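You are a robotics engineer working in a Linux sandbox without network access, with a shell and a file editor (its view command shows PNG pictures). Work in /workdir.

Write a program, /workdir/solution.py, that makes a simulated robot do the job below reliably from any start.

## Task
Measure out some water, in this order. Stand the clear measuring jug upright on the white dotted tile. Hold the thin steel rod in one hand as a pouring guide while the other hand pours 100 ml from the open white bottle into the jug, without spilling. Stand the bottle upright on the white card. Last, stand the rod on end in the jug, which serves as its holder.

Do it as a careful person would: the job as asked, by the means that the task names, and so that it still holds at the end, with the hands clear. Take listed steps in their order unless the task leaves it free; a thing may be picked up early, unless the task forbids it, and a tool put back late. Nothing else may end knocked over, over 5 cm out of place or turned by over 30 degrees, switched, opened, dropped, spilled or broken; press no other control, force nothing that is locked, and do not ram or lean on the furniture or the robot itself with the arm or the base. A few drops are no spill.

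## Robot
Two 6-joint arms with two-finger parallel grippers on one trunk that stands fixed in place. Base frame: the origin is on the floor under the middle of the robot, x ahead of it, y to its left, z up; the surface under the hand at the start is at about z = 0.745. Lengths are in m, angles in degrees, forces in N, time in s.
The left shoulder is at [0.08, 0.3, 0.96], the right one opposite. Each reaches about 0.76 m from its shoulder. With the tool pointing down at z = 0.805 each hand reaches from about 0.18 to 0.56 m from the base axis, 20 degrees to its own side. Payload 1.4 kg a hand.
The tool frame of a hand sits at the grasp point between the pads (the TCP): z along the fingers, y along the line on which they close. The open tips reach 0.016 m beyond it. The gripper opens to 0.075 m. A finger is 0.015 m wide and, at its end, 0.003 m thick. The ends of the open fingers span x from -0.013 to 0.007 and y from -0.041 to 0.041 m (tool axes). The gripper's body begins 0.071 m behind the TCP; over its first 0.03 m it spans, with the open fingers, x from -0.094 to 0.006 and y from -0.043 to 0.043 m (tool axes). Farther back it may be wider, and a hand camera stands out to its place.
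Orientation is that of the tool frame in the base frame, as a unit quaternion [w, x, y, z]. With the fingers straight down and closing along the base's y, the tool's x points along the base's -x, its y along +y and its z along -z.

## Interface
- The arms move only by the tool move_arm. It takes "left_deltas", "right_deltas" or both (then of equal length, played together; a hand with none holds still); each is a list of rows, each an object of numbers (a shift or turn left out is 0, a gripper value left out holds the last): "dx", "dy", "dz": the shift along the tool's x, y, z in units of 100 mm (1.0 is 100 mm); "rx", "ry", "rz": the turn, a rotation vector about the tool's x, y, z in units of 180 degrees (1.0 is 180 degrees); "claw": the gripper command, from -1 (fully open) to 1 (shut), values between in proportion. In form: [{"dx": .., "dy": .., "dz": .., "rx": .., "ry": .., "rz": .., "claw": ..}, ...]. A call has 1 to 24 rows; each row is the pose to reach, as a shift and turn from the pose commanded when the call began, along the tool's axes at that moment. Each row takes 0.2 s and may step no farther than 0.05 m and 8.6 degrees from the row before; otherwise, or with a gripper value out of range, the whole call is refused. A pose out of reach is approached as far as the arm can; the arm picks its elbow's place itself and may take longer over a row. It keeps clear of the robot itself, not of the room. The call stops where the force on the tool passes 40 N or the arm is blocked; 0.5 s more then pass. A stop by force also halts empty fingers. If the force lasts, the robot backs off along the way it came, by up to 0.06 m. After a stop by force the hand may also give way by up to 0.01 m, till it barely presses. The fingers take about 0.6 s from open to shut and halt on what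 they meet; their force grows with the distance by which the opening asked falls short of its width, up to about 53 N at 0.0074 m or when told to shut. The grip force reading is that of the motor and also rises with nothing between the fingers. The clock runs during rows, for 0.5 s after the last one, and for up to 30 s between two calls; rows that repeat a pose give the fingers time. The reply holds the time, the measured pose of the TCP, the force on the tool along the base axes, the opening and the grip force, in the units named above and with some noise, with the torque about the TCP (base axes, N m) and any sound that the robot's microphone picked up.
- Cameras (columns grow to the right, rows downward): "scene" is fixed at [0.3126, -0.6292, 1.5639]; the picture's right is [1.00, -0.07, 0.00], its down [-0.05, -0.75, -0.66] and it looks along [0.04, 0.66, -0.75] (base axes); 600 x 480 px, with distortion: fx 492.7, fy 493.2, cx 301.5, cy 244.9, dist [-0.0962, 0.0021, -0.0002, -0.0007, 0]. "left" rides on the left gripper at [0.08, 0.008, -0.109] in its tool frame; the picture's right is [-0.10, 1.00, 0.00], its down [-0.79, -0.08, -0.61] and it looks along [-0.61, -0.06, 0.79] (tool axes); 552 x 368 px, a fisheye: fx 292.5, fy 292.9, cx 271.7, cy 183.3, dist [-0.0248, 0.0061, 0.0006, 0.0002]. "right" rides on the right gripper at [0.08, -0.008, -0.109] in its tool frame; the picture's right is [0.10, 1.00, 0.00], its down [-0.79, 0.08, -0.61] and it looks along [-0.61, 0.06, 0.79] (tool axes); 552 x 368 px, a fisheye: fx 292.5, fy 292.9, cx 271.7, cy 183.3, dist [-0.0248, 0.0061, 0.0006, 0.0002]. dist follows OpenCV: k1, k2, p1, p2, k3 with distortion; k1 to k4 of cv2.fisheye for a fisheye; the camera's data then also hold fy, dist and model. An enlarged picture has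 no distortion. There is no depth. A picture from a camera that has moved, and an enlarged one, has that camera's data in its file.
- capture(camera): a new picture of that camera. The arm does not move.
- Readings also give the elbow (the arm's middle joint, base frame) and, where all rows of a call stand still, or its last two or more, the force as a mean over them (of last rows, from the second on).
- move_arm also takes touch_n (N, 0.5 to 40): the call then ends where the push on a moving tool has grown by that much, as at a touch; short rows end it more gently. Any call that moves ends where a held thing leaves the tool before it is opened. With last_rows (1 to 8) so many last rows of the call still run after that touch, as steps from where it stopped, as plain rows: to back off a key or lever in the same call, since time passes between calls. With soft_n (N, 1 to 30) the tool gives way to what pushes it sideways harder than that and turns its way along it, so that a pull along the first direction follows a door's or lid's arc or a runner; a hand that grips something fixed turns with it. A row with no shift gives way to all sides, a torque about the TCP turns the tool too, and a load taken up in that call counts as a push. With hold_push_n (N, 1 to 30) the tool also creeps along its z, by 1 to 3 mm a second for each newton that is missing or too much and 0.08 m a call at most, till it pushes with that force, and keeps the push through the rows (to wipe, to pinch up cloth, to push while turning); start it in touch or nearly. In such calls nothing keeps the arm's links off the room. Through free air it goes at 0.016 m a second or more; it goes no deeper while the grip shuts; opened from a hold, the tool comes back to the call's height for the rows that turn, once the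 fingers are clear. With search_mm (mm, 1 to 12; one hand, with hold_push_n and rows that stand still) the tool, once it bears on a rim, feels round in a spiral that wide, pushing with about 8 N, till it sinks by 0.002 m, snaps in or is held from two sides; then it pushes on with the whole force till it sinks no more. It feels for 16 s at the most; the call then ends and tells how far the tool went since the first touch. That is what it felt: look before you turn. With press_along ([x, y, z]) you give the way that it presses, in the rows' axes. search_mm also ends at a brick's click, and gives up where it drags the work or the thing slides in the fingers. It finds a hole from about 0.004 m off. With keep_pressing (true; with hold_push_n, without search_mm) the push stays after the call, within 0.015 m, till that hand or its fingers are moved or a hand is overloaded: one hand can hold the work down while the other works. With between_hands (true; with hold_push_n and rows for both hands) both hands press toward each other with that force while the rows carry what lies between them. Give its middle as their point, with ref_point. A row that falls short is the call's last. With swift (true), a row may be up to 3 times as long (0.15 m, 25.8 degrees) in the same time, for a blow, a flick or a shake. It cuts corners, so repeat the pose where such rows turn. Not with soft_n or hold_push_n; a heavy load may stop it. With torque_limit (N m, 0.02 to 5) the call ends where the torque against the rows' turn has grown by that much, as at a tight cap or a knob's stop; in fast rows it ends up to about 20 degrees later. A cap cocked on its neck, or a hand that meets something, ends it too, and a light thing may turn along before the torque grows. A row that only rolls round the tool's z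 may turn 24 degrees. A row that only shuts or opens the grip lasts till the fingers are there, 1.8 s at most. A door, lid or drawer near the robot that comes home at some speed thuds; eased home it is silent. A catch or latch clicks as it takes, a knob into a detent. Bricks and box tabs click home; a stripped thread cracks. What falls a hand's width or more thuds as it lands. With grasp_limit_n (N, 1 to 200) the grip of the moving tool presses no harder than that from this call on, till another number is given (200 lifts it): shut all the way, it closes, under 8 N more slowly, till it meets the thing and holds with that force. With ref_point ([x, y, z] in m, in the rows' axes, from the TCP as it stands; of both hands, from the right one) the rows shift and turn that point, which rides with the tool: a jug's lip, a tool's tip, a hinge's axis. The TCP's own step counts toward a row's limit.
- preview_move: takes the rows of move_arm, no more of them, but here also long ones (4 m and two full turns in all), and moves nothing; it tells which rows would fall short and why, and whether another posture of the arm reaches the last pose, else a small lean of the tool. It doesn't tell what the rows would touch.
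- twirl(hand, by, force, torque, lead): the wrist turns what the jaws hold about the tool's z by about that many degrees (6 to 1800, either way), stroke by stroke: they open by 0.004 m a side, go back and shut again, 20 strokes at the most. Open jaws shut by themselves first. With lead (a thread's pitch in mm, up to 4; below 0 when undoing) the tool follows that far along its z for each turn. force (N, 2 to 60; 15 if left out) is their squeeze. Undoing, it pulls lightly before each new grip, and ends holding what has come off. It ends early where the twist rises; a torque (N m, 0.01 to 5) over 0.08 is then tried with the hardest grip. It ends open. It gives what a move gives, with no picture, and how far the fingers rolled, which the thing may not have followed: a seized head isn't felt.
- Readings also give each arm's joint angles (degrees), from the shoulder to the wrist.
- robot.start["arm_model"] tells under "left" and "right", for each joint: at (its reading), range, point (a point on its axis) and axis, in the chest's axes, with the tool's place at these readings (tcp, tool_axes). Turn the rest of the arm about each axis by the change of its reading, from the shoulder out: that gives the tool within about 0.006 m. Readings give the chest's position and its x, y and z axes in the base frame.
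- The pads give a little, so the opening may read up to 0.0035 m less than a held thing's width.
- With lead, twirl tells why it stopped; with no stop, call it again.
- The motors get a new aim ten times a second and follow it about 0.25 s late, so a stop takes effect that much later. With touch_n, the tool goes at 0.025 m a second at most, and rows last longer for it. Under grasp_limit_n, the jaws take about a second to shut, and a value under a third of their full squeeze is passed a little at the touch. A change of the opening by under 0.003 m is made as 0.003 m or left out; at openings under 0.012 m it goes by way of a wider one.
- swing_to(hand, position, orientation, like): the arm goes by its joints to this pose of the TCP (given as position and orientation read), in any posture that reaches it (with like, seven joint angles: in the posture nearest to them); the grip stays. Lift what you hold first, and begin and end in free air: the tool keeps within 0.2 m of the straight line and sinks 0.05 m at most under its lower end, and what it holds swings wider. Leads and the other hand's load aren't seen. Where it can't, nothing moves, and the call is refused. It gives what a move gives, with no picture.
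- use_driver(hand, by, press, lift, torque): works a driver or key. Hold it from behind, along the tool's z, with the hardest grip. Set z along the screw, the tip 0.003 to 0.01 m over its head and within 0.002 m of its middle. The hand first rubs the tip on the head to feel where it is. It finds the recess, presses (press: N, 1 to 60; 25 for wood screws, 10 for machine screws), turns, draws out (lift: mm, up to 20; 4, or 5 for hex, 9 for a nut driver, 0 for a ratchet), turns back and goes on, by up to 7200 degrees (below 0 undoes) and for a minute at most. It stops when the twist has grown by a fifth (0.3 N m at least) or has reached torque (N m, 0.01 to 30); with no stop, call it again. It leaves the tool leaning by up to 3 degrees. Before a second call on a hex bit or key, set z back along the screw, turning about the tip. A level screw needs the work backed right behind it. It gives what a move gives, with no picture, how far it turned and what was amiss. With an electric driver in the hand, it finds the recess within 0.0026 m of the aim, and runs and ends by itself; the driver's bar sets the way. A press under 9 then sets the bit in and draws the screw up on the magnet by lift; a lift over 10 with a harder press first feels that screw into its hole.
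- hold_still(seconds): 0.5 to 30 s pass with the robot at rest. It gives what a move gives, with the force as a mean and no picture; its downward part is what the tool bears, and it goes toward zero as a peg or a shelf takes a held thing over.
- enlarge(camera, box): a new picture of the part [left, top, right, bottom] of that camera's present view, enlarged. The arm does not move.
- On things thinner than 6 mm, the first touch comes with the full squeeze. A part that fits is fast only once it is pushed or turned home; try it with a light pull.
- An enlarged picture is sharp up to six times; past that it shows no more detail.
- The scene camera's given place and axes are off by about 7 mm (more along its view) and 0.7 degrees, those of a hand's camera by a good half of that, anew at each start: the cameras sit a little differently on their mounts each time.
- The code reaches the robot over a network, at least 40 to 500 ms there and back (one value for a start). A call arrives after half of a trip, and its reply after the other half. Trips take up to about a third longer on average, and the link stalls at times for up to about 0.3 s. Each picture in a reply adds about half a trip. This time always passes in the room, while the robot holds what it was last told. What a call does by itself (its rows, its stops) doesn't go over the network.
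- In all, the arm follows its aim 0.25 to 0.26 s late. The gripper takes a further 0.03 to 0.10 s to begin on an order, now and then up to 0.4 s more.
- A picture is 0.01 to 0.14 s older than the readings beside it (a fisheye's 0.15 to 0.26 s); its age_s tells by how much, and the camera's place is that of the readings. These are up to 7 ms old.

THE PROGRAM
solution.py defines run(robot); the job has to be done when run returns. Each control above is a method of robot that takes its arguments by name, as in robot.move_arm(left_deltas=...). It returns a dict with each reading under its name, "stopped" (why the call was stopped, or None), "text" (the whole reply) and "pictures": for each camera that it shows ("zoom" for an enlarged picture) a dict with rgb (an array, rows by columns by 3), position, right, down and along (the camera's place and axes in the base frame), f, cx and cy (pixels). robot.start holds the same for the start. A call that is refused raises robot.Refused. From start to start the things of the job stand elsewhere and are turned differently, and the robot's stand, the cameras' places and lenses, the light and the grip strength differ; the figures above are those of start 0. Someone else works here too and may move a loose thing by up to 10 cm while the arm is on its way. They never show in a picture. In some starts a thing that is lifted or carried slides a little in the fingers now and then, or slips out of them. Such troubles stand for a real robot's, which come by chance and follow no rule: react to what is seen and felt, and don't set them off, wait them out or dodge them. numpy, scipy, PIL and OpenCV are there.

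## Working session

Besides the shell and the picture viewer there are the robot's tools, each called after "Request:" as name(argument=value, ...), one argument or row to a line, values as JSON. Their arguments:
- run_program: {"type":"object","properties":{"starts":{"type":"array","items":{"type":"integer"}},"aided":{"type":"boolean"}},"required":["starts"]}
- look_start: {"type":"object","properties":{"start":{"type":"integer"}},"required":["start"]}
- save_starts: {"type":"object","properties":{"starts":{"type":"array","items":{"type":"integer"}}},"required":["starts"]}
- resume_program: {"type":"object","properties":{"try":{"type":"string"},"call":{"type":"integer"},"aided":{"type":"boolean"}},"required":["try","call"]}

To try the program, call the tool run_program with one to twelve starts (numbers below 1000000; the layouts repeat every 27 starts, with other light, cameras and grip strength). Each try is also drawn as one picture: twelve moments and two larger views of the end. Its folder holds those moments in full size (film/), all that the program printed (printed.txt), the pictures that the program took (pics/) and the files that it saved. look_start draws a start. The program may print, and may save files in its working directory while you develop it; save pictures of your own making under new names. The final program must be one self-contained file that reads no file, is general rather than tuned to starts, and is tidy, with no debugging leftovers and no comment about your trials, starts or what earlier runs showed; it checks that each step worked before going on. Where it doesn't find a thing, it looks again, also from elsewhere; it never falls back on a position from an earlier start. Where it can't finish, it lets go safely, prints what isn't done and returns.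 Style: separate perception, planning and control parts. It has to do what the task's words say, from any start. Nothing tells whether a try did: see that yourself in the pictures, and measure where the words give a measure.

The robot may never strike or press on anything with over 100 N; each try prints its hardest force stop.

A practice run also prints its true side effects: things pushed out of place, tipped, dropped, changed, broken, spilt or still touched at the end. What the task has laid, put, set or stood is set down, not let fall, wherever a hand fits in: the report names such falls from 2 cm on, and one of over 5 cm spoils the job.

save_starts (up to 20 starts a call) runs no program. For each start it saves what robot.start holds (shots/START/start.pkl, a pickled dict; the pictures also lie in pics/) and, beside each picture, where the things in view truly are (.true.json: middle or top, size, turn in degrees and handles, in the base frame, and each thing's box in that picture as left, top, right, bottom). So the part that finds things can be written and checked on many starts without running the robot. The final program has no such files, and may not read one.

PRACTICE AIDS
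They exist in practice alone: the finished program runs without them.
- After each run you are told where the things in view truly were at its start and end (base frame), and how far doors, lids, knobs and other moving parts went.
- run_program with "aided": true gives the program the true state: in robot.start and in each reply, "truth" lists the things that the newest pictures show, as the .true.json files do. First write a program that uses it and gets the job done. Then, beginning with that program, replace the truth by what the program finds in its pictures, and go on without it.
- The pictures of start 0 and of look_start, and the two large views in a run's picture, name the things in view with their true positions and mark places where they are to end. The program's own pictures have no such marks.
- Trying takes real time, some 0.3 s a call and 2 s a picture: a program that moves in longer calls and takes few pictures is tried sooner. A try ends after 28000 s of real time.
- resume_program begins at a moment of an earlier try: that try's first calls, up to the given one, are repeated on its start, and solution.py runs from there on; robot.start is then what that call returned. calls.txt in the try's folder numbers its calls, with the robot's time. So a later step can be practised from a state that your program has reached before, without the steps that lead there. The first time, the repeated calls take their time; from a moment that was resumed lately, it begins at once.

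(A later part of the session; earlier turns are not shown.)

```bash
cd /workdir && cat src/36_finding.py src/38_water.py
```

```text
# ======================================================================================
# Perception: finding the things on the bench
# ======================================================================================

SHAPES = {
    "jug": Lathe(((JUG_FOOT, 0, JUG_RIM - 0.0005, JUG_HEIGHT, 14),),
                 ((JUG_RIM - 0.0005, JUG_HEIGHT + 0.0005, 24, True), (0.0475, 0.0045, 12, True), (0.05, 0.001, 6, False))),
    "bottle": Lathe(((BOTTLE_RADIUS, 0.01, BOTTLE_RADIUS, 0.124, 10), (0.032, 0.131, 0.018, 0.158, 4)),
                    ((BOTTLE_RADIUS, 0.003, 6, False), (BOTTLE_RADIUS, 0.103, 8, False), (BOTTLE_RADIUS, 0.113, 8, False),
                     (0.0177, 0.1705, 5, False), (0.0137, BOTTLE_HEIGHT, 10, True))),
    "rod": Lathe(((ROD_FOOT, 0.001, ROD_FOOT, 0.022, 6), (ROD_FOOT, 0.022, ROD_RADIUS, 0.03, 3),
                  (ROD_RADIUS, 0.03, ROD_RADIUS, 0.148, 16)), ((ROD_FOOT, 0, 10, True),)),
    "card": Rectangle(CARD_HALF),
}
JUG_HANDLE = ((Lathe(((0.0058, 0.03, 0.0072, 0.12, 14),)), shift([0.0945, 0, 0]), 0.75),
              (Lathe(((0.008, 0.063, 0.008, 0.085, 5),)), shift([0, 0, 0.133]) @ turn(Y, math.pi / 2), 0.25))
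JUG_SCALE = rad(-83)
GOOD_MATCH = {"jug": 0.2, "bottle": 0.3, "rod": 0.3, "card": 0.4}


class Map:
    """A grid of points on the bench, and what the pictures show there."""

    def __init__(self, low, high, step):
        x, y = np.meshgrid(np.arange(low[0], high[0], step), np.arange(low[1], high[1], step), indexing="ij")
        self.points, self.step = np.stack([x, y, BENCH + 0 * x], -1), step

    def layers(self, views, height=0.0):
        """For each view: the logarithm of its colours on the grid, levelled, and where they can be used."""
        for view in views:
            pixels = view.project(self.points + height * UP)
            colour, usable = np.log(sample(view.rgb.astype(np.float32), pixels) + 12), view.usable(pixels)
            if usable.any():
                yield colour - np.median(colour[usable], 0), usable

    def colours(self, views, height=0.0):
        """The median over the views, which leaves out what stands above the bench."""
        stack = np.sort([np.where(usable[..., None], colour, np.inf) for colour, usable in self.layers(views, height)], 0)
        middle = np.maximum(np.isfinite(stack).sum(0) - 1, 0) // 2
        return np.nan_to_num(np.take_along_axis(stack, middle[None], 0)[0], posinf=0.0)

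    def bar(self, yaw, half_length, half_width):
        """Filter that takes the mean over a turned rectangle."""
        points = np.abs(sheet(turn(Z, -yaw), 0.11, self.step)[..., :2])
        return np.clip(([half_length, half_width] - points) / self.step + 0.5, 0, 1).prod(-1).T

    def mean(self, image, weights):
        return cv2.filter2D(image.astype(np.float32), -1, weights / weights.sum(), borderType=cv2.BORDER_CONSTANT)

    def apart_from(self, scene, names):
        radii = {"tile": 0.065, "card": 0.05, "bottle": 0.05, "jug": 0.05, "cap": 0.03}
        clear = np.ones(self.points.shape[:2], bool)
        for name in set(names) & set(scene.poses):
            clear &= norm(self.points[..., :2] - scene.place(name)[:2]) > radii[name]
        return clear

    def peaks(self, score, count, apart=0.04):
        """Grid indices of the best places, some way from each other."""
        score = score.copy()
        for _ in range(count):
            index = np.unravel_index(score.argmax(), score.shape)
            yield index
            score[norm(self.points - self.points[index]) < apart] = -np.inf


def bench_map(scene, step):
    return Map((scene.bench_edge, -0.42), (scene.bench_edge + BENCH_DEPTH + 0.02, 0.55), step)


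def find_bench_edge(views):
    """Where the dark floor gives way to the bench, or None."""
    area = Map((0.12, -0.15), (0.5, 0.35), 0.004)
    profile = np.median(area.colours(views).mean(2), 1)
    rise = profile[6:] - profile[:-6]
    return area.points[3 + round(np.mean(np.flatnonzero(rise > 0.9 * rise.max()))), 0, 0] if rise.max() > 0.2 else None


def white_patches(views, scene, count):
    """Places where the tile may be."""
    area = bench_map(scene, 0.005)
    light = area.colours(views, TILE_TOP - BENCH).mean(2)
    return [area.points[index] for index in area.peaks(blur(light, 4) - blur(light, 12), count, 0.09)]


def find_cap(views, scene):
    area = bench_map(scene, 0.004)
    colour = area.colours(views, 0.01)
    blue = blur(colour[..., 2] - colour[..., 0], 2) * area.apart_from(scene, ["bottle"])
    return shift(area.points[next(area.peaks(blue, 1))]) if blue.max() > 0.5 else None


def card_guesses(name, area, views, scene):
    yaws = rad(np.arange(0, 180, 10))
    light = area.colours(views).mean(2)
    scores = []
    for yaw in yaws:
        inner, outer = area.bar(yaw, *CARD_HALF), area.bar(yaw, *(CARD_HALF + 0.012))
        scores.append(area.mean(light, inner) - area.mean(light, outer - inner))
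    scores = np.array(scores) * area.apart_from(scene, ["tile"])
    return [raised(shift(area.points[i, j]), CARD_TOP - BENCH) @ turn(Z, yaws[scores[:, i, j].argmax()])
            for i, j in area.peaks(scores.max(0), 2)]


def rod_guesses(name, area, views, scene):
    yaws = rad(np.arange(0, 180, 5))
    edges, weight = 0.0, 1.0
    for colour, usable in area.layers(views, 0.005):
        light = blur(colour.mean(2), 0.7)
        dx, dy = np.gradient(light)
        usable = cv2.erode(usable.astype(np.uint8), np.ones((5, 5)))
        edges = edges + usable * (dx + 1j * dy) ** 2 / (dx * dx + dy * dy + 0.03 ** 2)
        weight = weight + usable
    edges = edges / weight * area.apart_from(scene, ["tile", "bottle"])
    if "card" in scene.poses:
        edges *= (np.abs(apply(inverse(scene["card"]), area.points)[..., :2]) > CARD_HALF + 0.008).any(-1)
    scores = []
    for yaw in yaws:
        along = -(edges * np.exp(-2j * yaw)).real
        inner, outer = area.bar(yaw, ROD_LENGTH / 2, 0.007), area.bar(yaw, ROD_LENGTH / 2 + 0.03, 0.007)
        scores.append(area.mean(along, inner) - 0.8 * area.mean(along, outer - inner))
    scores = np.array(scores)
    return [lying_rod(area.points[i, j], yaws[scores[:, i, j].argmax()]) for i, j in area.peaks(scores.max(0), 3)]


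def standing_guesses(name, area, views, scene):
    clear = area.apart_from(scene, ["tile", "bottle", "card"] if name == "jug" else ["tile"])
    scores = np.zeros(clear.shape)
    scores[clear] = outline_score(SHAPES[name], shift(area.points[clear]), views, 0.0025)
    return [shift(area.points[index]) for index in area.peaks(scores, 2)]


def scale_marks(views, pose, yaws):
    """How much red print shows on the jug's wall towards each of the yaws."""
    angles, heights = np.meshgrid(yaws, np.arange(0.012, 0.128, 0.001))
    points = apply(pose, jug_radius(heights)[..., None] * heading(angles) + heights[..., None] * UP)
    total, count = 0.0, 0.5
    for view in views:
        colour = np.log(view.rgb.astype(np.float32) + 12)
        red = blur(colour[..., 0] - colour[..., 1], 0.8)
        marks = np.clip(red - blur(red, 0.008 * view.focal[0] / norm(pose[:3, 3] - view.eye)) - 0.05, 0, 0.1)
        pixels = view.project(points)
        facing = (unit(view.eye - points) * (heading(angles) @ pose[:3, :3].T)).sum(-1)
        weight = view.usable(pixels) * np.clip(4 * facing, 0, 1)
        total, count = total + weight * sample(marks, pixels), count + weight
    return ndimage.gaussian_filter1d((total / count).mean(0), len(yaws) / 24, mode="wrap")


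def jug_turn(views, pose):
    """The jug's pose turned about its axis to match its handle and scale, and its lead over other turns."""
    yaws = rad(np.arange(0, 360, 1.5))
    turned = pose @ turn(Z, yaws)
    scores = sum(share * outline_score(part, turned @ offset, views, 0.001) for part, offset, share in JUG_HANDLE)
    scores = scores + np.minimum(40 * scale_marks(views, pose, yaws + JUG_SCALE), 0.2)
    others = np.abs(wrap(yaws - yaws[scores.argmax()])) > rad(30)
    return turned[scores.argmax()], scores.max() - scores[others].max()


def refit(name, views, guess, reach):
    """Fit a thing that stands or lies on a level top; returns its pose and how well it matches."""
    if name != "rod":
        return fit(SHAPES[name], views, guess, [0, 0, 12 * reach * (name == "card"), reach, reach, 0])
    middle, yaw = middle_of(name, guess), math.atan2(guess[1, 2], guess[0, 2])
    frame = shift(middle) @ turn(Z, yaw)
    return max((fit(SHAPES[name], views, lying_rod(middle, way), [0, 0, 8 * reach, 1.5 * reach, reach / 2, 0], frame)
                for way in (yaw, yaw + math.pi)), key=lambda found: found[1])


def find(name, views, scene):
    """The best match for a thing, round where it was last seen or else anywhere: its pose and how well it matches."""
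    area, guesses = bench_map(scene, {"rod": 0.002, "card": 0.004}.get(name, 0.006)), []
    if name in scene.poses:
        near, reach = middle_of(name, scene[name]), 0.13 if name in ("jug", "bottle") else 0.22
        area = Map(np.maximum(near - reach, area.points[0, 0]), np.minimum(near + reach, area.points[-1, -1]), area.step)
        guesses.append(scene[name])
    wide = [view for view in views if view.fisheye is not None]
    guesses += {"rod": rod_guesses, "card": card_guesses}.get(name, standing_guesses)(name, area, wide, scene)
    return max((refit(name, views[::1 + len(views) // 12], guess, 0.01) for guess in guesses), key=lambda found: found[1])


# How far a held thing may have turned and shifted in the fingers, along the tool's axes.
PLAY_IN_HAND = {"jug": [0.1, 0.12, 0.1, 0.008, 0.003, 0.008], "bottle": [0.03, 0.1, 0.03, 0.008, 0.002, 0.008],
                "rod": [0.03, 0.35, 0, 0.003, 0.002, 0.008]}


def find_in_hand(name, views, tool, guess):
    """Pose of a held thing in the tool frame, and how well it matches."""
    pose, match = fit(SHAPES[name], views, tool @ guess, PLAY_IN_HAND[name], tool @ shift([0, 0, PAD_DEPTH * (name == "rod")]))
    return inverse(tool) @ pose, match


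# ======================================================================================
# Perception: the water
# ======================================================================================

WATER_INDEX = 1.333


def jug_volume(depth):
    """Millilitres that the jug holds at this depth."""
    return 1e6 * math.pi * depth * (0.0474 + 0.0355 * depth) ** 2


def seen_through_water(points, eye, depth):
    """Where on their own level the points seem to lie when a sheet of water covers them."""
    out, height = points[..., :2] - eye[:2], eye[2] - points[..., 2:]
    slope = norm(out)[..., None] / height
    for _ in range(3):
        stretch = height / (height - depth + depth / np.sqrt(WATER_INDEX ** 2 + (WATER_INDEX ** 2 - 1) * slope ** 2))
        slope = stretch * norm(out)[..., None] / height
    return np.concatenate([eye[:2] + stretch * out, points[..., 2:]], -1)


class WaterGauge:
    """Tells the water's depth from how it magnifies the tile's dots for a camera that keeps its place."""

    def __init__(self, view, dots, jug, depth):
        self.dots, self.depth, self.bias = dots, depth, np.zeros_like(TILE_DOTS)
        for _ in range(3):
            offsets, contrast = self.offsets(view, depth)
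            self.bias = self.bias + offsets
        places = apply(dots, TILE_DOTS)
        entry = places + (view.eye - places) * 0.02 / (view.eye[2] - TILE_TOP)
        under_water = np.maximum(norm((places - jug[:3, 3])[:, :2]), norm((entry - jug[:3, 3])[:, :2])) < 0.0425
        self.usable = under_water & (contrast > 0.1) & (norm(offsets) < 0.0001) & view.usable(view.project(places))

    def expected(self, view, points, depth):
        return seen_through_water(apply(self.dots, points), view.eye, depth)

    def offsets(self, view, depth):
        return dot_offsets(grey(view), lambda points: view.project(self.expected(view, points + self.bias[:, None], depth)))

    def measure(self, view):
        """The depth, and how far the dots stray from it, which tells of ripples; None if they do not show."""
        depth, slide = self.depth, np.zeros(3)
        for _ in range(4):
            offsets, contrast = self.offsets(view, depth)
            good = self.usable & (contrast > 0.1)
            if good.sum() < 8:
                return None
            per_depth = (self.expected(view, TILE_DOTS, depth + 0.001) - self.expected(view, TILE_DOTS, depth)) / 0.001
            causes = np.stack([per_depth @ self.dots[:3, :3], np.cross(UP, TILE_DOTS), *np.eye(3)[:2, None] + 0 * TILE_DOTS], -1)
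            weight = np.ones(good.sum())
            for _ in range(5):
                rows = np.vstack([(causes[good] * weight[:, None, None]).reshape(-1, 4), 0.1 * np.eye(4)[2:]])
                values = np.linalg.lstsq(rows, np.r_[(offsets[good] * weight[:, None]).ravel(), 0, 0], rcond=None)[0]
                stray = norm(offsets[good] - causes[good] @ values)
                weight = 1 / np.hypot(1, stray / (1.5 * np.median(stray) + 1e-6))
            depth = float(np.clip(depth + values[0], -0.003, 0.05))
        return depth, np.median(stray), values, good.sum()
```

```bash
cd /workdir && cat src/40_planning.py
```

```text
# ======================================================================================
# Planning: free space
# ======================================================================================

# The arm as balls (x, y, z, radius) in the frames of its links.
LINK_BALLS = {1: [(0, 0, z, 0.038) for z in (0.1, 0.16, 0.22)],
              2: [(0, 0, 0, 0.05), (0.04, 0, 0.05, 0.045)] + [(x, 0, 0.06, 0.036) for x in (0.09, 0.14, 0.19, 0.245)],
              3: [(0.04, 0, 0.03, 0.035), (0.074, 0, 0.065, 0.04)]}
PALM_BALLS = ([(-0.044, 0, z, 0.032) for z in (-0.166, -0.135, -0.105)]
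              + [(0.09, 0, -0.122, 0.023), (0.055, 0, -0.122, 0.01), (0.02, 0, -0.122, 0.01)]
              + [(x, y, -0.08, 0.019) for x in (-0.011, -0.044, -0.077) for y in (-0.027, 0, 0.027)])
FINGER_BALLS = [(0, 0.002, 0.01, 0.007), (-0.003, 0.004, -0.002, 0.009), (-0.006, 0.006, -0.016, 0.012),
                (-0.006, 0.011, -0.036, 0.014), (-0.027, 0.008, -0.03, 0.014), (-0.006, 0.014, -0.055, 0.016),
                (-0.035, 0.014, -0.052, 0.016), (-0.06, 0.016, -0.052, 0.013), (-0.085, 0.018, -0.053, 0.011)]


def hand_balls(gap):
    return np.array(PALM_BALLS + [(x, side * (gap / 2 + y), z, r) for side in (-1, 1) for x, y, z, r in FINGER_BALLS])


def arm_balls(frames, hand):
    """Centres (..., n, 3) and radii of the balls that stand for the arm and for the hand with its load."""
    centres, radii = [], []
    for link, balls in [*LINK_BALLS.items(), (5, hand)]:
        balls, frame = np.array(balls, float), frames[..., link, :, :]
        centres.append(balls[:, :3] @ np.swapaxes(frame[..., :3, :3], -1, -2) + frame[..., None, :3, 3])
        radii.append(balls[:, 3])
    return np.concatenate(centres, -2), np.concatenate(radii)


def block(low, high):
    """An obstacle is a function that gives the distance of points from it."""
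    middle, half = (np.array(high) + low) / 2, (np.array(high) - low) / 2

    def distance(points):
        out = np.abs(points - middle) - half
        return norm(np.maximum(out, 0)) + np.minimum(out.max(-1), 0)
    return distance


def post(place, radius, top):
    def distance(points):
        out = np.stack([norm(points[..., :2] - place[:2]) - radius, points[..., 2] - top], -1)
        return norm(np.maximum(out, 0)) + np.minimum(out.max(-1), 0)
    return distance


def cluster(balls):
    centres, radii = balls[:, :3], balls[:, 3]

    def distance(points):
        square = (points ** 2).sum(-1)[..., None] - 2 * points @ centres.T + (centres ** 2).sum(-1)
        return (np.sqrt(np.maximum(square, 0)) - radii).min(-1)
    return distance


def shell(pose, outline):
    """A thin wall that comes from turning an outline of (radius, height) points about the z axis."""
    back, starts, steps = inverse(pose), outline[:-1], np.diff(outline, axis=0)

    def distance(points):
        local = apply(back, points)
        off = np.stack([norm(local[..., :2]), local[..., 2]], -1)[..., None, :] - starts
        share = np.clip((off * steps).sum(-1) / (steps ** 2).sum(-1), 0, 1)
        return norm(off - share[..., None] * steps).min(-1)
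    return distance


def widened(obstacle, margin):
    return lambda points: obstacle(points) - margin


def bench_top(points):
    return points[..., 2] - BENCH


def furniture(bench_edge):
    """The robot's stand and mast, and the wall and the wall cupboard behind the bench's front edge."""
    return [block([-0.08, -0.44, 0], [0.175, 0.44, 0.86]), post(np.array([-0.047, 0]), 0.035, 2.0),
            block([bench_edge + 0.44, -2, 0], [2, 2, 2]), block([bench_edge + 0.2, -0.08, 1.145], [2, 2, 2])]


def obstacles(scene, without=()):
    out = [bench_top, *furniture(scene.bench_edge)]
    for name, pose in scene.poses.items():
        if name in without:
            continue
        if name == "jug":
            out += [shell(pose, JUG_OUTLINE), cluster(placed(pose, JUG_FITTINGS))]
        elif name == "bottle":
            out.append(widened(cluster(placed(pose, BOTTLE_BALLS)), 0.005))
        elif name == "rod":
            out.append(cluster(placed(pose, ROD_BALLS)))
        elif name in ("tile", "cap"):
            out.append(post(pose[:3, 3], 0.07 if name == "tile" else CAP_RADIUS, TILE_TOP))
    return out


def connect(start, goal, stops, free):
    """A way to the goal through one of the stops, or else two, along which each leg is free; or None."""
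    early, late = [], []
    for stop in stops:
        leaves, arrives = free(start, stop), free(stop, goal)
        if leaves and arrives:
            return [stop, goal]
        early += [stop] * bool(leaves)
        late += [stop] * bool(arrives)
    return next(([first, second, goal] for first in early[:20] for second in late[:20] if free(first, second)), None)


def in_sight(eyes, targets, blockers):
    """For each eye and target, whether nothing lies between them."""
    share = np.linspace(0.04, 0.9, 24)[:, None]
    points = eyes[:, None, None] * share + np.asarray(targets)[:, None] * (1 - share)
    return np.min([blocker(points).min(-1) for blocker in blockers], 0) > 0.002


class Space:
    """What one arm, with a given hand and load, may do among obstacles."""

    def __init__(self, model, hand, obstacles):
        self.model, self.hand, self.obstacles = model, hand, obstacles
        self.random = np.random.default_rng(0)

    def clearance(self, joints):
        """Distance from the nearest obstacle; negative where the posture is out of reach."""
        joints = np.asarray(joints)
        reached = self.model.slack(joints) >= 0
        out = np.full(joints.shape[:-1], -1.0)
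        if reached.any():
            frames = self.model.frames(joints[reached])
            centres, radii = arm_balls(frames, self.hand)
            # The base joint would have to race if the wrist came close to its axis.
            off_axis = (frames[:, 4, :3, 3] - frames[:, 0, :3, 3])[:, None] @ frames[:, 0, :3, :1]
            out[reached] = np.min([off_axis.ravel() - 0.07]
                                  + [(obstacle(centres) - radii).min(-1) for obstacle in self.obstacles], 0)
        return out

    def room(self, tools):
        """How much room there is at these poses of the tool, both from obstacles and from joint limits."""
        joints = self.model.solve(tools)
        return np.minimum(self.clearance(joints), 0.2 * self.model.slack(joints))

    def room_to_approach(self, tools, distance):
        return np.min([self.room(backed(tools, share * distance)) for share in (0, 0.5, 1)], 0)

    def with_hand(self, gap, load=np.empty((0, 4))):
        return Space(self.model, np.vstack([hand_balls(gap), load]), self.obstacles)

    def with_obstacles(self, *more):
        return Space(self.model, self.hand, [*self.obstacles, *more])

    def as_obstacle(self, joints):
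        return cluster(np.c_[arm_balls(self.model.frames(joints), self.hand)])

    def level_way(self, start, goal, margin=0.012):
        """Poses of the tool that lead from start to goal, turning about the vertical only, or None."""
        ends = self.room(np.array([start, goal])) - 0.002

        def free(a, b):
            tools = line(a, b, 0.015, rad(6))
            allowed = [end + 0.1 * norm(tools[:, :3, 3] - at[:3, 3]) for end, at in zip(ends, (start, goal))]
            return (self.room(tools) >= np.minimum(margin, np.minimum(*allowed))).all()

        if ends.min() < -0.02:
            return None
        if free(start, goal):
            return [goal]
        count = 1200
        spread = self.random.uniform(0.2, 1, (count, 1))
        away = spread * self.random.normal(size=(count, 3)) * [0.1, 0.1, 0.05]
        away[:, 2] = np.abs(away[:, 2])
        stops = shift(away) @ blend(start, goal, self.random.uniform(0, 1, count))
        stops[:, :3, :3] = (turn(Z, spread[:, 0] * self.random.normal(0, 0.5, count)) @ stops)[:, :3, :3]
        stops = stops[self.room(stops) >= margin + 0.002]
        detour = sum(norm(stops[:, :3, 3] - end[:3, 3]) for end in (start, goal)) + stops[:, 2, 3]
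        return connect(start, goal, stops[np.argsort(detour)][:250], free)

    def route(self, start, goal, margin=0.025):
        """Joint postures that lead from start to goal, or None."""
        start = np.clip(start, JOINT_LOW + self.model.zeros + 1e-6, JOINT_HIGH + self.model.zeros - 1e-6)
        ends = self.clearance([start, goal]) - 0.002

        def free(a, b):
            joints = np.linspace(a, b, int(np.abs(b - a).max() / 0.04) + 2)
            allowed = [end + 0.04 * np.abs(joints - at).max(1) for end, at in zip(ends, (start, goal))]
            return (self.clearance(joints) >= np.minimum(margin, np.minimum(*allowed))).all()

        if free(start, goal):
            return [goal]
        spread = self.random.uniform(0.1, 0.9, (500, 1))
        stops = start + (goal - start) * self.random.uniform(0, 1, (500, 1)) + spread * self.random.normal(size=(500, 6))
        stops = stops[self.clearance(stops) >= margin]
        stops = stops[np.argsort(norm(stops - start) + norm(stops - goal))]
        return connect(start, goal, stops, free)

    def viewpoints(self, target, radius, distances, elevations, margin=0.03):
        """Postures from which a ball round the target shows whole, beyond the fingertips."""
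        count = 6000
        distance, elevation = self.random.uniform(*distances, count), self.random.uniform(*elevations, count)
        azimuth, spin = self.random.uniform(-math.pi, math.pi, (2, count))
        spare = np.maximum(rad(14) - radius / distance, 0)
        across, down = self.random.uniform(-0.4, 0.4, count), rad(-22) + spare * self.random.uniform(-1, 1, count)
        cameras = (tool_pose(target, azimuth, elevation, spin) @ shift(np.outer(-distance, UP))
                   @ turn(Y, -across) @ turn(X, down))
        joints = self.model.solve(cameras @ inverse(self.model.mount))
        return joints[self.clearance(joints) >= margin]


def varied(postures, start, count):
    """Postures as unlike each other as may be, in an order that makes for short ways."""
    chosen = [postures[norm(postures - start).argmin()]]
    weights = np.array([1, 1.5, 1.5, 1.2, 1.2, 0.6])
    while len(chosen) < count:
        chosen.append(postures[np.min([norm((postures - c) * weights) for c in chosen], 0).argmax()])
    tour = [start]
    while chosen:
        tour.append(chosen.pop(int(np.argmin([np.abs(c - tour[-1]).max() for c in chosen]))))
    return tour[1:]


def arm_views(model, postures, start, target, count):
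    """Postures, each near the one before, from which the target is seen closely and from different sides."""
    rays = (model.tool(postures) @ model.mount)[:, :3, 3] - target
    chosen, apart = [], np.full(len(postures), rad(45))
    for _ in range(min(count, len(postures))):
        index = (4 * apart - 4 * norm(rays) - 2 * np.abs(unit(rays)[:, 2] - 0.8) - 0.4 * np.abs(postures - start).max(1)).argmax()
        apart = np.minimum(apart, np.arccos(np.clip(unit(rays) @ unit(rays[index]), -1, 1)))
        start = postures[index]
        chosen.append(start)
    return chosen
```

```bash
cd /workdir && cat src/44_moves.py src/50_control.py
```

```text
# ======================================================================================
# Planning: the moves of the job
# ======================================================================================

CARRY = 0.028  # things are carried this far above what they stand on
OPENING = {"jug": 0.035, "bottle": FULL_GAP, "rod": 0.03}
WIDTH = {"jug": 0.008, "bottle": 2 * BOTTLE_RADIUS, "rod": 2 * ROD_RADIUS}
APPROACH = {"jug": 0.06, "bottle": 0.07, "rod": 0.06}
# Grasps of the bottle, the handiest first: pitch, height, roll.
BOTTLE_GRASPS = ((25, 0.08, 0), (20, 0.085, 0), (30, 0.09, 0), (15, 0.09, 0), (40, 0.085, 0), (25, 0.085, 180), (35, 0.08, 180))
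POUR_TILTS = rad([0, 25, 45, 68, 83, 98])


def best_first(scores, count):
    """Indices of the best scores, as far as they are positive."""
    order = np.argsort(-scores.ravel())[:count]
    return [np.unravel_index(k, scores.shape) for k in order if scores.flat[k] > 0]


def liking(room, wish, ample=0.025):
    """Score that is positive where there is any room, and weighs more room against other wishes."""
    return np.where(room > 0.002, 1 + np.minimum(room, ample) / ample + 0.1 * wish, 0)


def loaded(space, name, in_hand):
    return space.with_hand(WIDTH[name], placed(in_hand, BALLS[name]))


def plan_jug_grasp(space, jug, target):
    """Score and pose (in the jug's frame) of the best pinch on the rim that can take the jug to the target."""
    angle, side, pitch = grid(rad(np.r_[-135:-44:15, 45:136:15]), (-1, 1), rad([30, 45, 60, 75, 90]))
    height = JUG_HEIGHT - 0.015
    grasps = (turn(Z, angle) @ shift([jug_radius(height), 0, height]) @ turn(Y, JUG_TAPER)
              @ tool_pose([0, 0, 0], side * math.pi / 2, pitch))
    room = space.with_hand(OPENING["jug"]).room_to_approach(jug @ grasps, APPROACH["jug"])
    found = []
    for index in best_first(liking(room, pitch - np.abs(np.cos(angle))), 30):
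        plan = plan_set_down(space, "jug", inverse(grasps[index]), raised(jug, CARRY) @ grasps[index], target, False)
        if plan:
            found.append((plan[0] + liking(room[index], pitch[index] - abs(math.cos(angle[index]))), grasps[index]))
    for score, grasp in sorted(found, key=lambda entry: -entry[0])[:6]:
        if plan_set_down(space, "jug", inverse(grasp), raised(jug, CARRY) @ grasp, target):
            return score, grasp
    return None


def plan_set_down(space, name, in_hand, start, target, with_way=True):
    """Score, final pose of the tool and the way to above it, for standing a held thing on the target."""
    yaws = rad(np.arange(-180, 180, 7.5))
    tools = shift(target) @ turn(Z, yaws) @ inverse(in_hand)
    carrying = loaded(space, name, in_hand)
    room = np.minimum(space.with_hand(OPENING[name]).room_to_approach(tools, APPROACH[name]),
                      carrying.room(raised(tools, CARRY)))
    # The jug's handle is to point away from where the bottle will pour.
    wish = np.minimum(3 * np.cos(yaws - rad(90)), 0.5) if name == "jug" else 0
    scores = liking(room, wish - norm(difference(tools, start)[0]), 0.02)
    for index in best_first(scores, 8)[::2]:
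        way = carrying.level_way(start, raised(tools[index], CARRY)) if with_way else []
        if way is not None:
            return scores[index], tools[index], way
    return None


def rod_pinch(rods, pitch, roll):
    """Tool that pinches the rod, pitched towards its foot, with the fingers closing level."""
    azimuth = np.arctan2(-rods[..., 1, 2], -rods[..., 0, 2])
    return backed(tool_pose(rods[..., :3, 3] + ROD_PINCH * rods[..., :3, 2], azimuth, pitch, roll), PAD_DEPTH)


def rod_raising(rods, pitch, roll, count):
    """Poses of the tool that swing a loosely pinched rod into line with the fingers.

    The rod's foot stays on the bench while its other end is lifted and the hand then tips over.
    """
    top, stage = rad(42), np.linspace(0, 2, count)
    rises, pitches = np.interp(stage, [0, 1], [0, top]), np.interp(stage, [0, 1, 2], [pitch, math.pi / 2, top])
    lifted = rods[..., None, :, :] @ shift([ROD_FOOT, 0, 0]) @ turn(Y, -rises) @ shift([-ROD_FOOT, 0, 0])
    return rod_pinch(lifted, pitches, roll)


def room_to_pinch(space, tools):
    """The room for pinching the lying rod, for which the fingertips go down to the bench."""
    above = space.with_hand(OPENING["rod"]).room_to_approach(raised(tools, 0.014), APPROACH["rod"])
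    return np.minimum(above, 0.2 * space.model.slack(space.model.solve(tools)))


def room_to_raise(space, rods, pitch, roll):
    tools = rod_raising(rods, pitch, roll, 7)
    after = np.concatenate([tools[..., 1:, :, :], raised(tools[..., -1:, :, :], CARRY)], -3)
    return np.minimum(room_to_pinch(space, tools[..., 0, :, :]), space.with_hand(WIDTH["rod"]).room(after).min(-1))


ROD_GRASPS = list(zip(*grid(rad([90, 78, 102]), (0, math.pi))))


def plan_rod_raising(space, rod):
    """Poses of the tool from the pinch to the raised rod, or None if there is no room for that where it lies."""
    scores = np.array([liking(room_to_raise(space, rod, pitch, roll) - 0.003, -8 * abs(pitch - math.pi / 2), 0.008)
                       for pitch, roll in ROD_GRASPS])
    return rod_raising(rod, *ROD_GRASPS[scores.argmax()], 25) if scores.max() > 0 else None


def plan_rod_shift(space, scene):
    """Pinch on the rod, and the way to a place on the bench where there is room to raise it; or None."""
    rod = scene["rod"]
    x, y, yaw = grid(scene.bench_edge + np.arange(0.08, 0.32, 0.04), np.arange(0.05, 0.42, 0.04), rad(np.arange(0, 360, 20)))
    places = lying_rod(np.c_[x, y], yaw)
    room = np.maximum(*(room_to_raise(space, places, math.pi / 2, roll) for roll in (0, math.pi)))
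    ends = places[:, None] @ np.array([(0, 0, 0, 1), (0, 0, ROD_LENGTH, 1)])[:, :, None]
    room = np.where(ends[:, :, 0, 0].min(1) > scene.bench_edge + 0.05, room, 0)
    for pitch, roll in ROD_GRASPS + [(rad(66), 0), (rad(114), math.pi)]:
        pinch, tools = rod_pinch(rod, pitch, roll), rod_pinch(places, pitch, roll)
        if room_to_pinch(space, pinch) < 0.003:
            continue
        carrying = loaded(space, "rod", inverse(pinch) @ rod)
        spin, way = difference(tools, pinch)
        fits = np.min([room, room_to_pinch(space, tools), carrying.room(raised(tools, 0.012))], 0)
        for index in best_first(liking(fits - 0.006, -norm(spin) - 8 * norm(way), 0.004), 10):
            way = carrying.level_way(raised(pinch, CARRY), raised(tools[index], CARRY))
            if way:
                return pinch, tools[index], way
    return None


def plan_rod_rest(space, jug, in_hand):
    """Pose of the tool that stands the rod in the jug, leaning a little towards the wall close by; or None."""
    lean, bearing, out, spin = grid(rad([9, 14, 20, 26]), rad(np.arange(0, 360, 20)), np.arange(-0.024, 0.03, 0.006), rad(np.arange(0, 360, 20)))
    rods = (shift(jug[:3, 3] + JUG_FLOOR * UP) @ turn(Z, bearing) @ shift(np.c_[out + ROD_FOOT, 0 * out, 0 * out])
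            @ turn(Y, lean) @ shift([-ROD_FOOT, 0, 0]) @ turn(Z, spin))
    tools = rods @ inverse(in_hand)
    room = np.minimum(space.with_hand(0.024).room_to_approach(tools, 0.05),
                      loaded(space, "rod", in_hand).room(raised(tools, JUG_HEIGHT + 0.015)))
    scores = liking(room, 150 * (out + ROD_LENGTH * np.sin(lean)) - 40 * lean, 0.007)
    return tools[scores.argmax()] if scores.max() > 0 else None


@dataclass
class Pour:
    """How the bottle is tipped over the jug."""
    mouth: np.ndarray  # the middle of the jug's mouth
    bearing: float  # the way in which the bottle points
    back: float  # how far its lip stays short of the middle

    def bottle(self, tilt):
        """The bottle's pose at this tilt; upright, it stands off beside the jug."""
        rise = np.interp(tilt, rad([0, 40, 68]), [0.01, 0.025, 0])
        clear = (self.height + rise) * np.sin(tilt) - (BOTTLE_RADIUS - BOTTLE_LIP + 0.012)
        back = np.maximum(JUG_RIM - clear / np.maximum(np.cos(tilt), 1e-3), self.back)
        return (shift(self.mouth) @ turn(Z, self.bearing) @ shift(np.stack([-back, 0 * back, self.height + rise], -1))
                @ turn(Y, tilt) @ shift([-BOTTLE_LIP, 0, -BOTTLE_HEIGHT]))

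    @property
    def height(self):
        return (BOTTLE_RADIUS - BOTTLE_LIP + 0.012 + (JUG_RIM - self.back) * math.cos(rad(68))) / math.sin(rad(68))

    @property
    def lip(self):
        return self.mouth + self.height * UP - self.back * heading(self.bearing)


def pours(space, jug, in_hand):
    """Ways of pouring, best first: score, the pour, and the bottle's pose in the hand turned about its axis to suit."""
    carrying, found = loaded(space, "bottle", in_hand), []
    across = math.atan2(*inverse(in_hand)[1::-1, 2])
    spins = rad(np.arange(-90, 91, 7.5))
    turned = in_hand @ turn(Z, across - spins + math.pi / 2)
    for bearing, back in zip(*grid(rad(np.arange(40, 171, 10)), (-0.012, 0.003, 0.018))):
        pour = Pour(jug[:3, 3] + JUG_HEIGHT * UP, bearing, back)
        room = carrying.room(pour.bottle(POUR_TILTS)[:, None] @ inverse(turned))
        scores = liking(room.min(0), -np.abs(spins - rad(20)), 0.012)
        found += [(scores[index], pour, turned[index]) for index in best_first(scores, 2)]
    return sorted(found, key=lambda entry: -entry[0])


def dots_in_sight(model, tools, dots, blockers):
    """How many of the tile's dots the hand's camera sees from these poses of the tool."""
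    cameras = tools @ model.mount
    local = (dots - cameras[:, None, :3, 3]) @ cameras[:, :3, :3]
    in_picture = (np.abs(np.arctan2(local[..., :2], local[..., 2:])) < rad([46, 32])).all(-1)
    return (in_picture & in_sight(cameras[:, :3, 3], dots, blockers)).sum(-1)


def guide_pose(pour, slant, veer, spin, below):
    """The rod just before the lip, with so much of it below, slanting so that the water falls onto it."""
    frame = shift(pour.lip + (ROD_RADIUS + 0.003) / np.cos(slant)[..., None] * heading(pour.bearing))
    return frame @ turn(Z, pour.bearing + veer) @ turn(Y, slant) @ turn(Z, spin) @ shift(np.outer(-below, UP))


def plan_guide(space, pouring, pour, bottle_in_hand, rod_in_hand, dots):
    """Score and pose of the hand that holds the rod to the bottle's lip and sees the dots under the jug."""
    slant, veer, spin, below = grid(rad([10, 18, 26, 34]), rad([-36, -18, 0, 18, 36]), rad(np.arange(0, 360, 15)), (0.084, 0.096))
    rods = guide_pose(pour, slant, veer, spin, below)
    tools = rods @ inverse(rod_in_hand)
    bottles = pour.bottle(POUR_TILTS)
    others = [pouring.as_obstacle(joints) for joints in pouring.model.solve(bottles @ inverse(bottle_in_hand))]
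    room = loaded(space, "rod", rod_in_hand).room(tools)
    good = np.flatnonzero(room > 0.002)
    if len(good):
        room[good] = np.minimum(room[good], space.with_hand(WIDTH["rod"]).with_obstacles(*others).room(tools[good]))
    found = []
    for index in best_first(liking(room, -8 * slant - np.abs(veer), 0.007), 40):
        blockers = [others[3], others[-1], cluster(placed(rods[index], ROD_BALLS)),
                    cluster(placed(tools[index], hand_balls(WIDTH["rod"])[len(PALM_BALLS):]))]
        seen = dots_in_sight(space.model, tools[index][None], dots, blockers)[0]
        if seen >= 14:
            found.append((liking(room[index], seen / 5 - 8 * slant[index] - abs(veer[index]), 0.007), tools[index]))
    return max(found, key=lambda entry: entry[0], default=None)


def plan_pour(guiding, pouring, jug, bottle_in_hand, rod_in_hand, dots):
    """The pour, the bottle's pose in the hand turned to suit it, and the pose of the hand with the rod; or None."""
    plans = []
    for score, pour, turned in pours(pouring, jug, bottle_in_hand)[:40]:
        guide = plan_guide(guiding, loaded(pouring, "bottle", turned), pour, turned, rod_in_hand, dots)
        if guide:
            plans.append((score + guide[0], pour, turned, guide[1]))
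        if len(plans) >= 8:
            break
    return max(plans, key=lambda plan: plan[0])[1:] if plans else None


def plan_bottle_grasp(space, bottle, jug, card):
    """Pose of the tool for a grasp that will also do for pouring and for standing the bottle on the card; or None."""
    yaws, plans = rad(np.arange(-180, 180, 5)), []
    for rank, (pitch, height, roll) in enumerate(BOTTLE_GRASPS):
        grasp = tool_pose(height * UP, 0, rad(pitch), rad(roll))
        tools = shift(bottle[:3, 3]) @ turn(Z, yaws) @ grasp
        room = space.with_hand(FULL_GAP).room_to_approach(tools, APPROACH["bottle"])
        joints = np.nan_to_num(space.model.solve(tools))
        scores = liking(room, -np.abs(joints[:, 4]) - 0.7 * rank, 0.015)
        if scores.max() > 0:
            tool = tools[scores.argmax()]
            can_pour = jug is None or len(pours(space, jug, inverse(grasp))) >= 6
            can_put = plan_set_down(space, "bottle", inverse(grasp), raised(tool, CARRY), card, False)
            plans.append((scores.max() + 4 * can_pour + (can_put[0] if can_put else -1), tool))
    return max(plans, key=lambda plan: plan[0])[1] if plans else None


def bottle_holds(tilts):
    """Millilitres that the bottle can hold at these tilts."""
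    heights = np.arange(0.003, BOTTLE_HEIGHT, 0.002)
    radii = np.interp(heights, [0.126, 0.163], [BOTTLE_RADIUS - 0.001, BOTTLE_LIP - 0.001])
    level = ((BOTTLE_HEIGHT - heights) / np.tan(np.asarray(tilts))[..., None] - BOTTLE_LIP + 0.001) / radii
    level = np.clip(level, -1, 1)
    return 1e6 * 0.002 * (radii ** 2 * (np.arccos(-level) + level * np.sqrt(1 - level ** 2))).sum(-1)


def tilt_to_pour(tilt, millilitres):
    """The tilt at which a bottle that is brim-full at this tilt has lost so much."""
    tilts = np.linspace(rad(30), POUR_TILTS[-1], 200)
    return float(np.interp(millilitres - bottle_holds(tilt), -bottle_holds(tilts), tilts))


# ======================================================================================
# Control
# ======================================================================================

MAX_ROWS = 24
JOINT_LAG = rad([0.16, 0.36, 0.34, 0.25, 0.28, 0.22])  # how far friction makes a moving joint trail


class Link:
    """The robot's calls, and its newest readings."""

    def __init__(self, robot):
        self.robot, self.readings = robot, robot.start

    def call(self, name, **arguments):
        try:
            reply = getattr(self.robot, name)(**arguments)
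        except self.robot.Refused as refusal:
            raise Trouble(f"the robot refused {name}: {refusal}") from None
        if "left_position" in reply:
            self.readings = reply
        return reply

    def wait(self, seconds):
        self.call("hold_still", seconds=seconds)


class Arm:
    """Moves one arm to true poses, and takes pictures with its camera."""

    def __init__(self, link, name):
        self.link, self.name = link, name
        picture = link.call("capture", camera=name)["pictures"][name]
        self.model = ArmModel(name, inverse(self.read_pose()) @ camera_pose(picture))
        self.held, self.in_hand = None, None  # what the hand holds, and that thing's pose in the tool frame
        self.start_afresh()

    def start_afresh(self):
        self.command = self.read_pose()
        self.trim = np.zeros(6)  # added to the joint angles to work off what friction and load leave
        self.drift = np.zeros(6)  # the way in which each joint last moved, from -1 to 1

    def reading(self, what):
        return self.link.readings[f"{self.name}_{what}"]

    def read_pose(self):
        pose = shift(self.reading("position"))
        pose[:3, :3] = Rotation.from_quat(np.roll(self.reading("orientation"), -1)).as_matrix()
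        return pose

    @property
    def gap(self):
        return self.reading("finger_gap")

    @property
    def joints(self):
        return self.model.true_joints(self.read_pose())

    @property
    def pose(self):
        return self.model.tool(self.joints)

    @property
    def wanted(self):
        """The joint angles that the present command is meant to give."""
        return self.model.true_joints(self.command) - self.trim - self.drift * JOINT_LAG

    def balls(self):
        load = [placed(self.in_hand, BALLS[self.held])] if self.held else []
        return np.vstack([hand_balls(self.gap), *load])

    def send(self, commands, gap=None, **options):
        """Play commanded poses, one a row."""
        for first in range(0, len(commands), MAX_ROWS):
            part = commands[first:first + MAX_ROWS]
            steps = inverse(self.command) @ part
            values = np.c_[steps[:, :3, 3] * 10, rotation_vector(steps) / math.pi]
            rows = [dict(zip(("dx", "dy", "dz", "rx", "ry", "rz"), map(float, row))) for row in values]
            if gap is not None:
                rows[0]["claw"] = float(np.clip(1 - 2 * gap / FULL_GAP, -1, 1))
            stopped = self.link.call("move_arm", **{f"{self.name}_deltas": rows}, **options)["stopped"]
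            if stopped:
                self.link.wait(0.5)
                self.start_afresh()
                raise Trouble(f"the {self.name} arm was stopped: {stopped}")
            self.command = part[-1]

    def follow(self, postures, step, swing, trim=None):
        """Pass through closely spaced joint postures, at no more than this step and swing a row."""
        trim = self.trim if trim is None else trim
        aims = np.vstack([self.wanted + self.trim, postures + trim])
        tools = self.model.tool(aims)
        spin, way = difference(tools[1:], tools[:-1])
        effort = np.max([norm(way) / step, norm(spin) / swing, np.abs(np.diff(aims, axis=0)).max(1) / rad(9)], 0)
        progress = np.r_[0, np.cumsum(effort + 1e-9)]
        count = math.ceil(progress[-1])
        # Half steps at both ends make for a soft start and stop, and a last row of rest for sharp pictures.
        marks = np.r_[0, (np.arange(count) + 0.5) / count, 1, 1] * progress[-1]
        aims = np.stack([np.interp(marks, progress, angles) for angles in aims.T], 1)
        drifts = [self.drift]
        for move in np.diff(aims, axis=0):
            drifts.append(np.clip(drifts[-1] + move / rad(0.12), -1, 1))
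        self.send(self.model.read_tool(aims + np.array(drifts) * JOINT_LAG)[1:])
        self.trim, self.drift = trim, drifts[-1]

    def travel(self, route):
        """Go through free air by way of these joint postures."""
        corners = [self.wanted, *route]
        postures = np.vstack([np.linspace(a, b, int(np.abs(b - a).max() / 0.02) + 2)[1:]
                              for a, b in zip(corners, corners[1:])])
        self.follow(postures, 0.034, rad(6.2), np.zeros(6))

    def glide(self, *poses, step=0.02, swing=rad(5)):
        """Take the tool along straight lines through these true poses."""
        postures = self.model.solve(polyline([self.model.tool(self.wanted), *poses]))
        if not np.isfinite(postures).all():
            raise Trouble(f"a pose is out of the {self.name} arm's reach")
        self.follow(postures, step, swing)

    def settle(self, tolerance=0.0012, tries=4):
        """Work off the lag that friction and load leave."""
        wanted = self.wanted
        for _ in range(tries):
            spin, way = difference(self.model.tool(wanted), self.pose)
            if norm(way) < tolerance and norm(spin) < 8 * tolerance:
                return
            self.follow(wanted[None], 0.01, rad(3), np.clip(self.trim + 0.8 * (wanted - self.joints), -0.05, 0.05))

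    def grip(self, gap, force=200):
        self.send(np.array([self.command] * 3), gap, grasp_limit_n=force)

    def look(self):
        for _ in range(3):
            picture = self.link.call("capture", camera=self.name)["pictures"][self.name]
            view = View(picture, self.model, self.gap)
            if norm(view.read_tool[:3, 3] - self.reading("position")) < 0.0005:
                break
            self.link.wait(0.5)
        return view

    def zoom(self, wide, points):
        picture = self.link.call("enlarge", camera=self.name, box=wide.box_round(points))["pictures"]["zoom"]
        return View(picture, self.model, self.gap)
```

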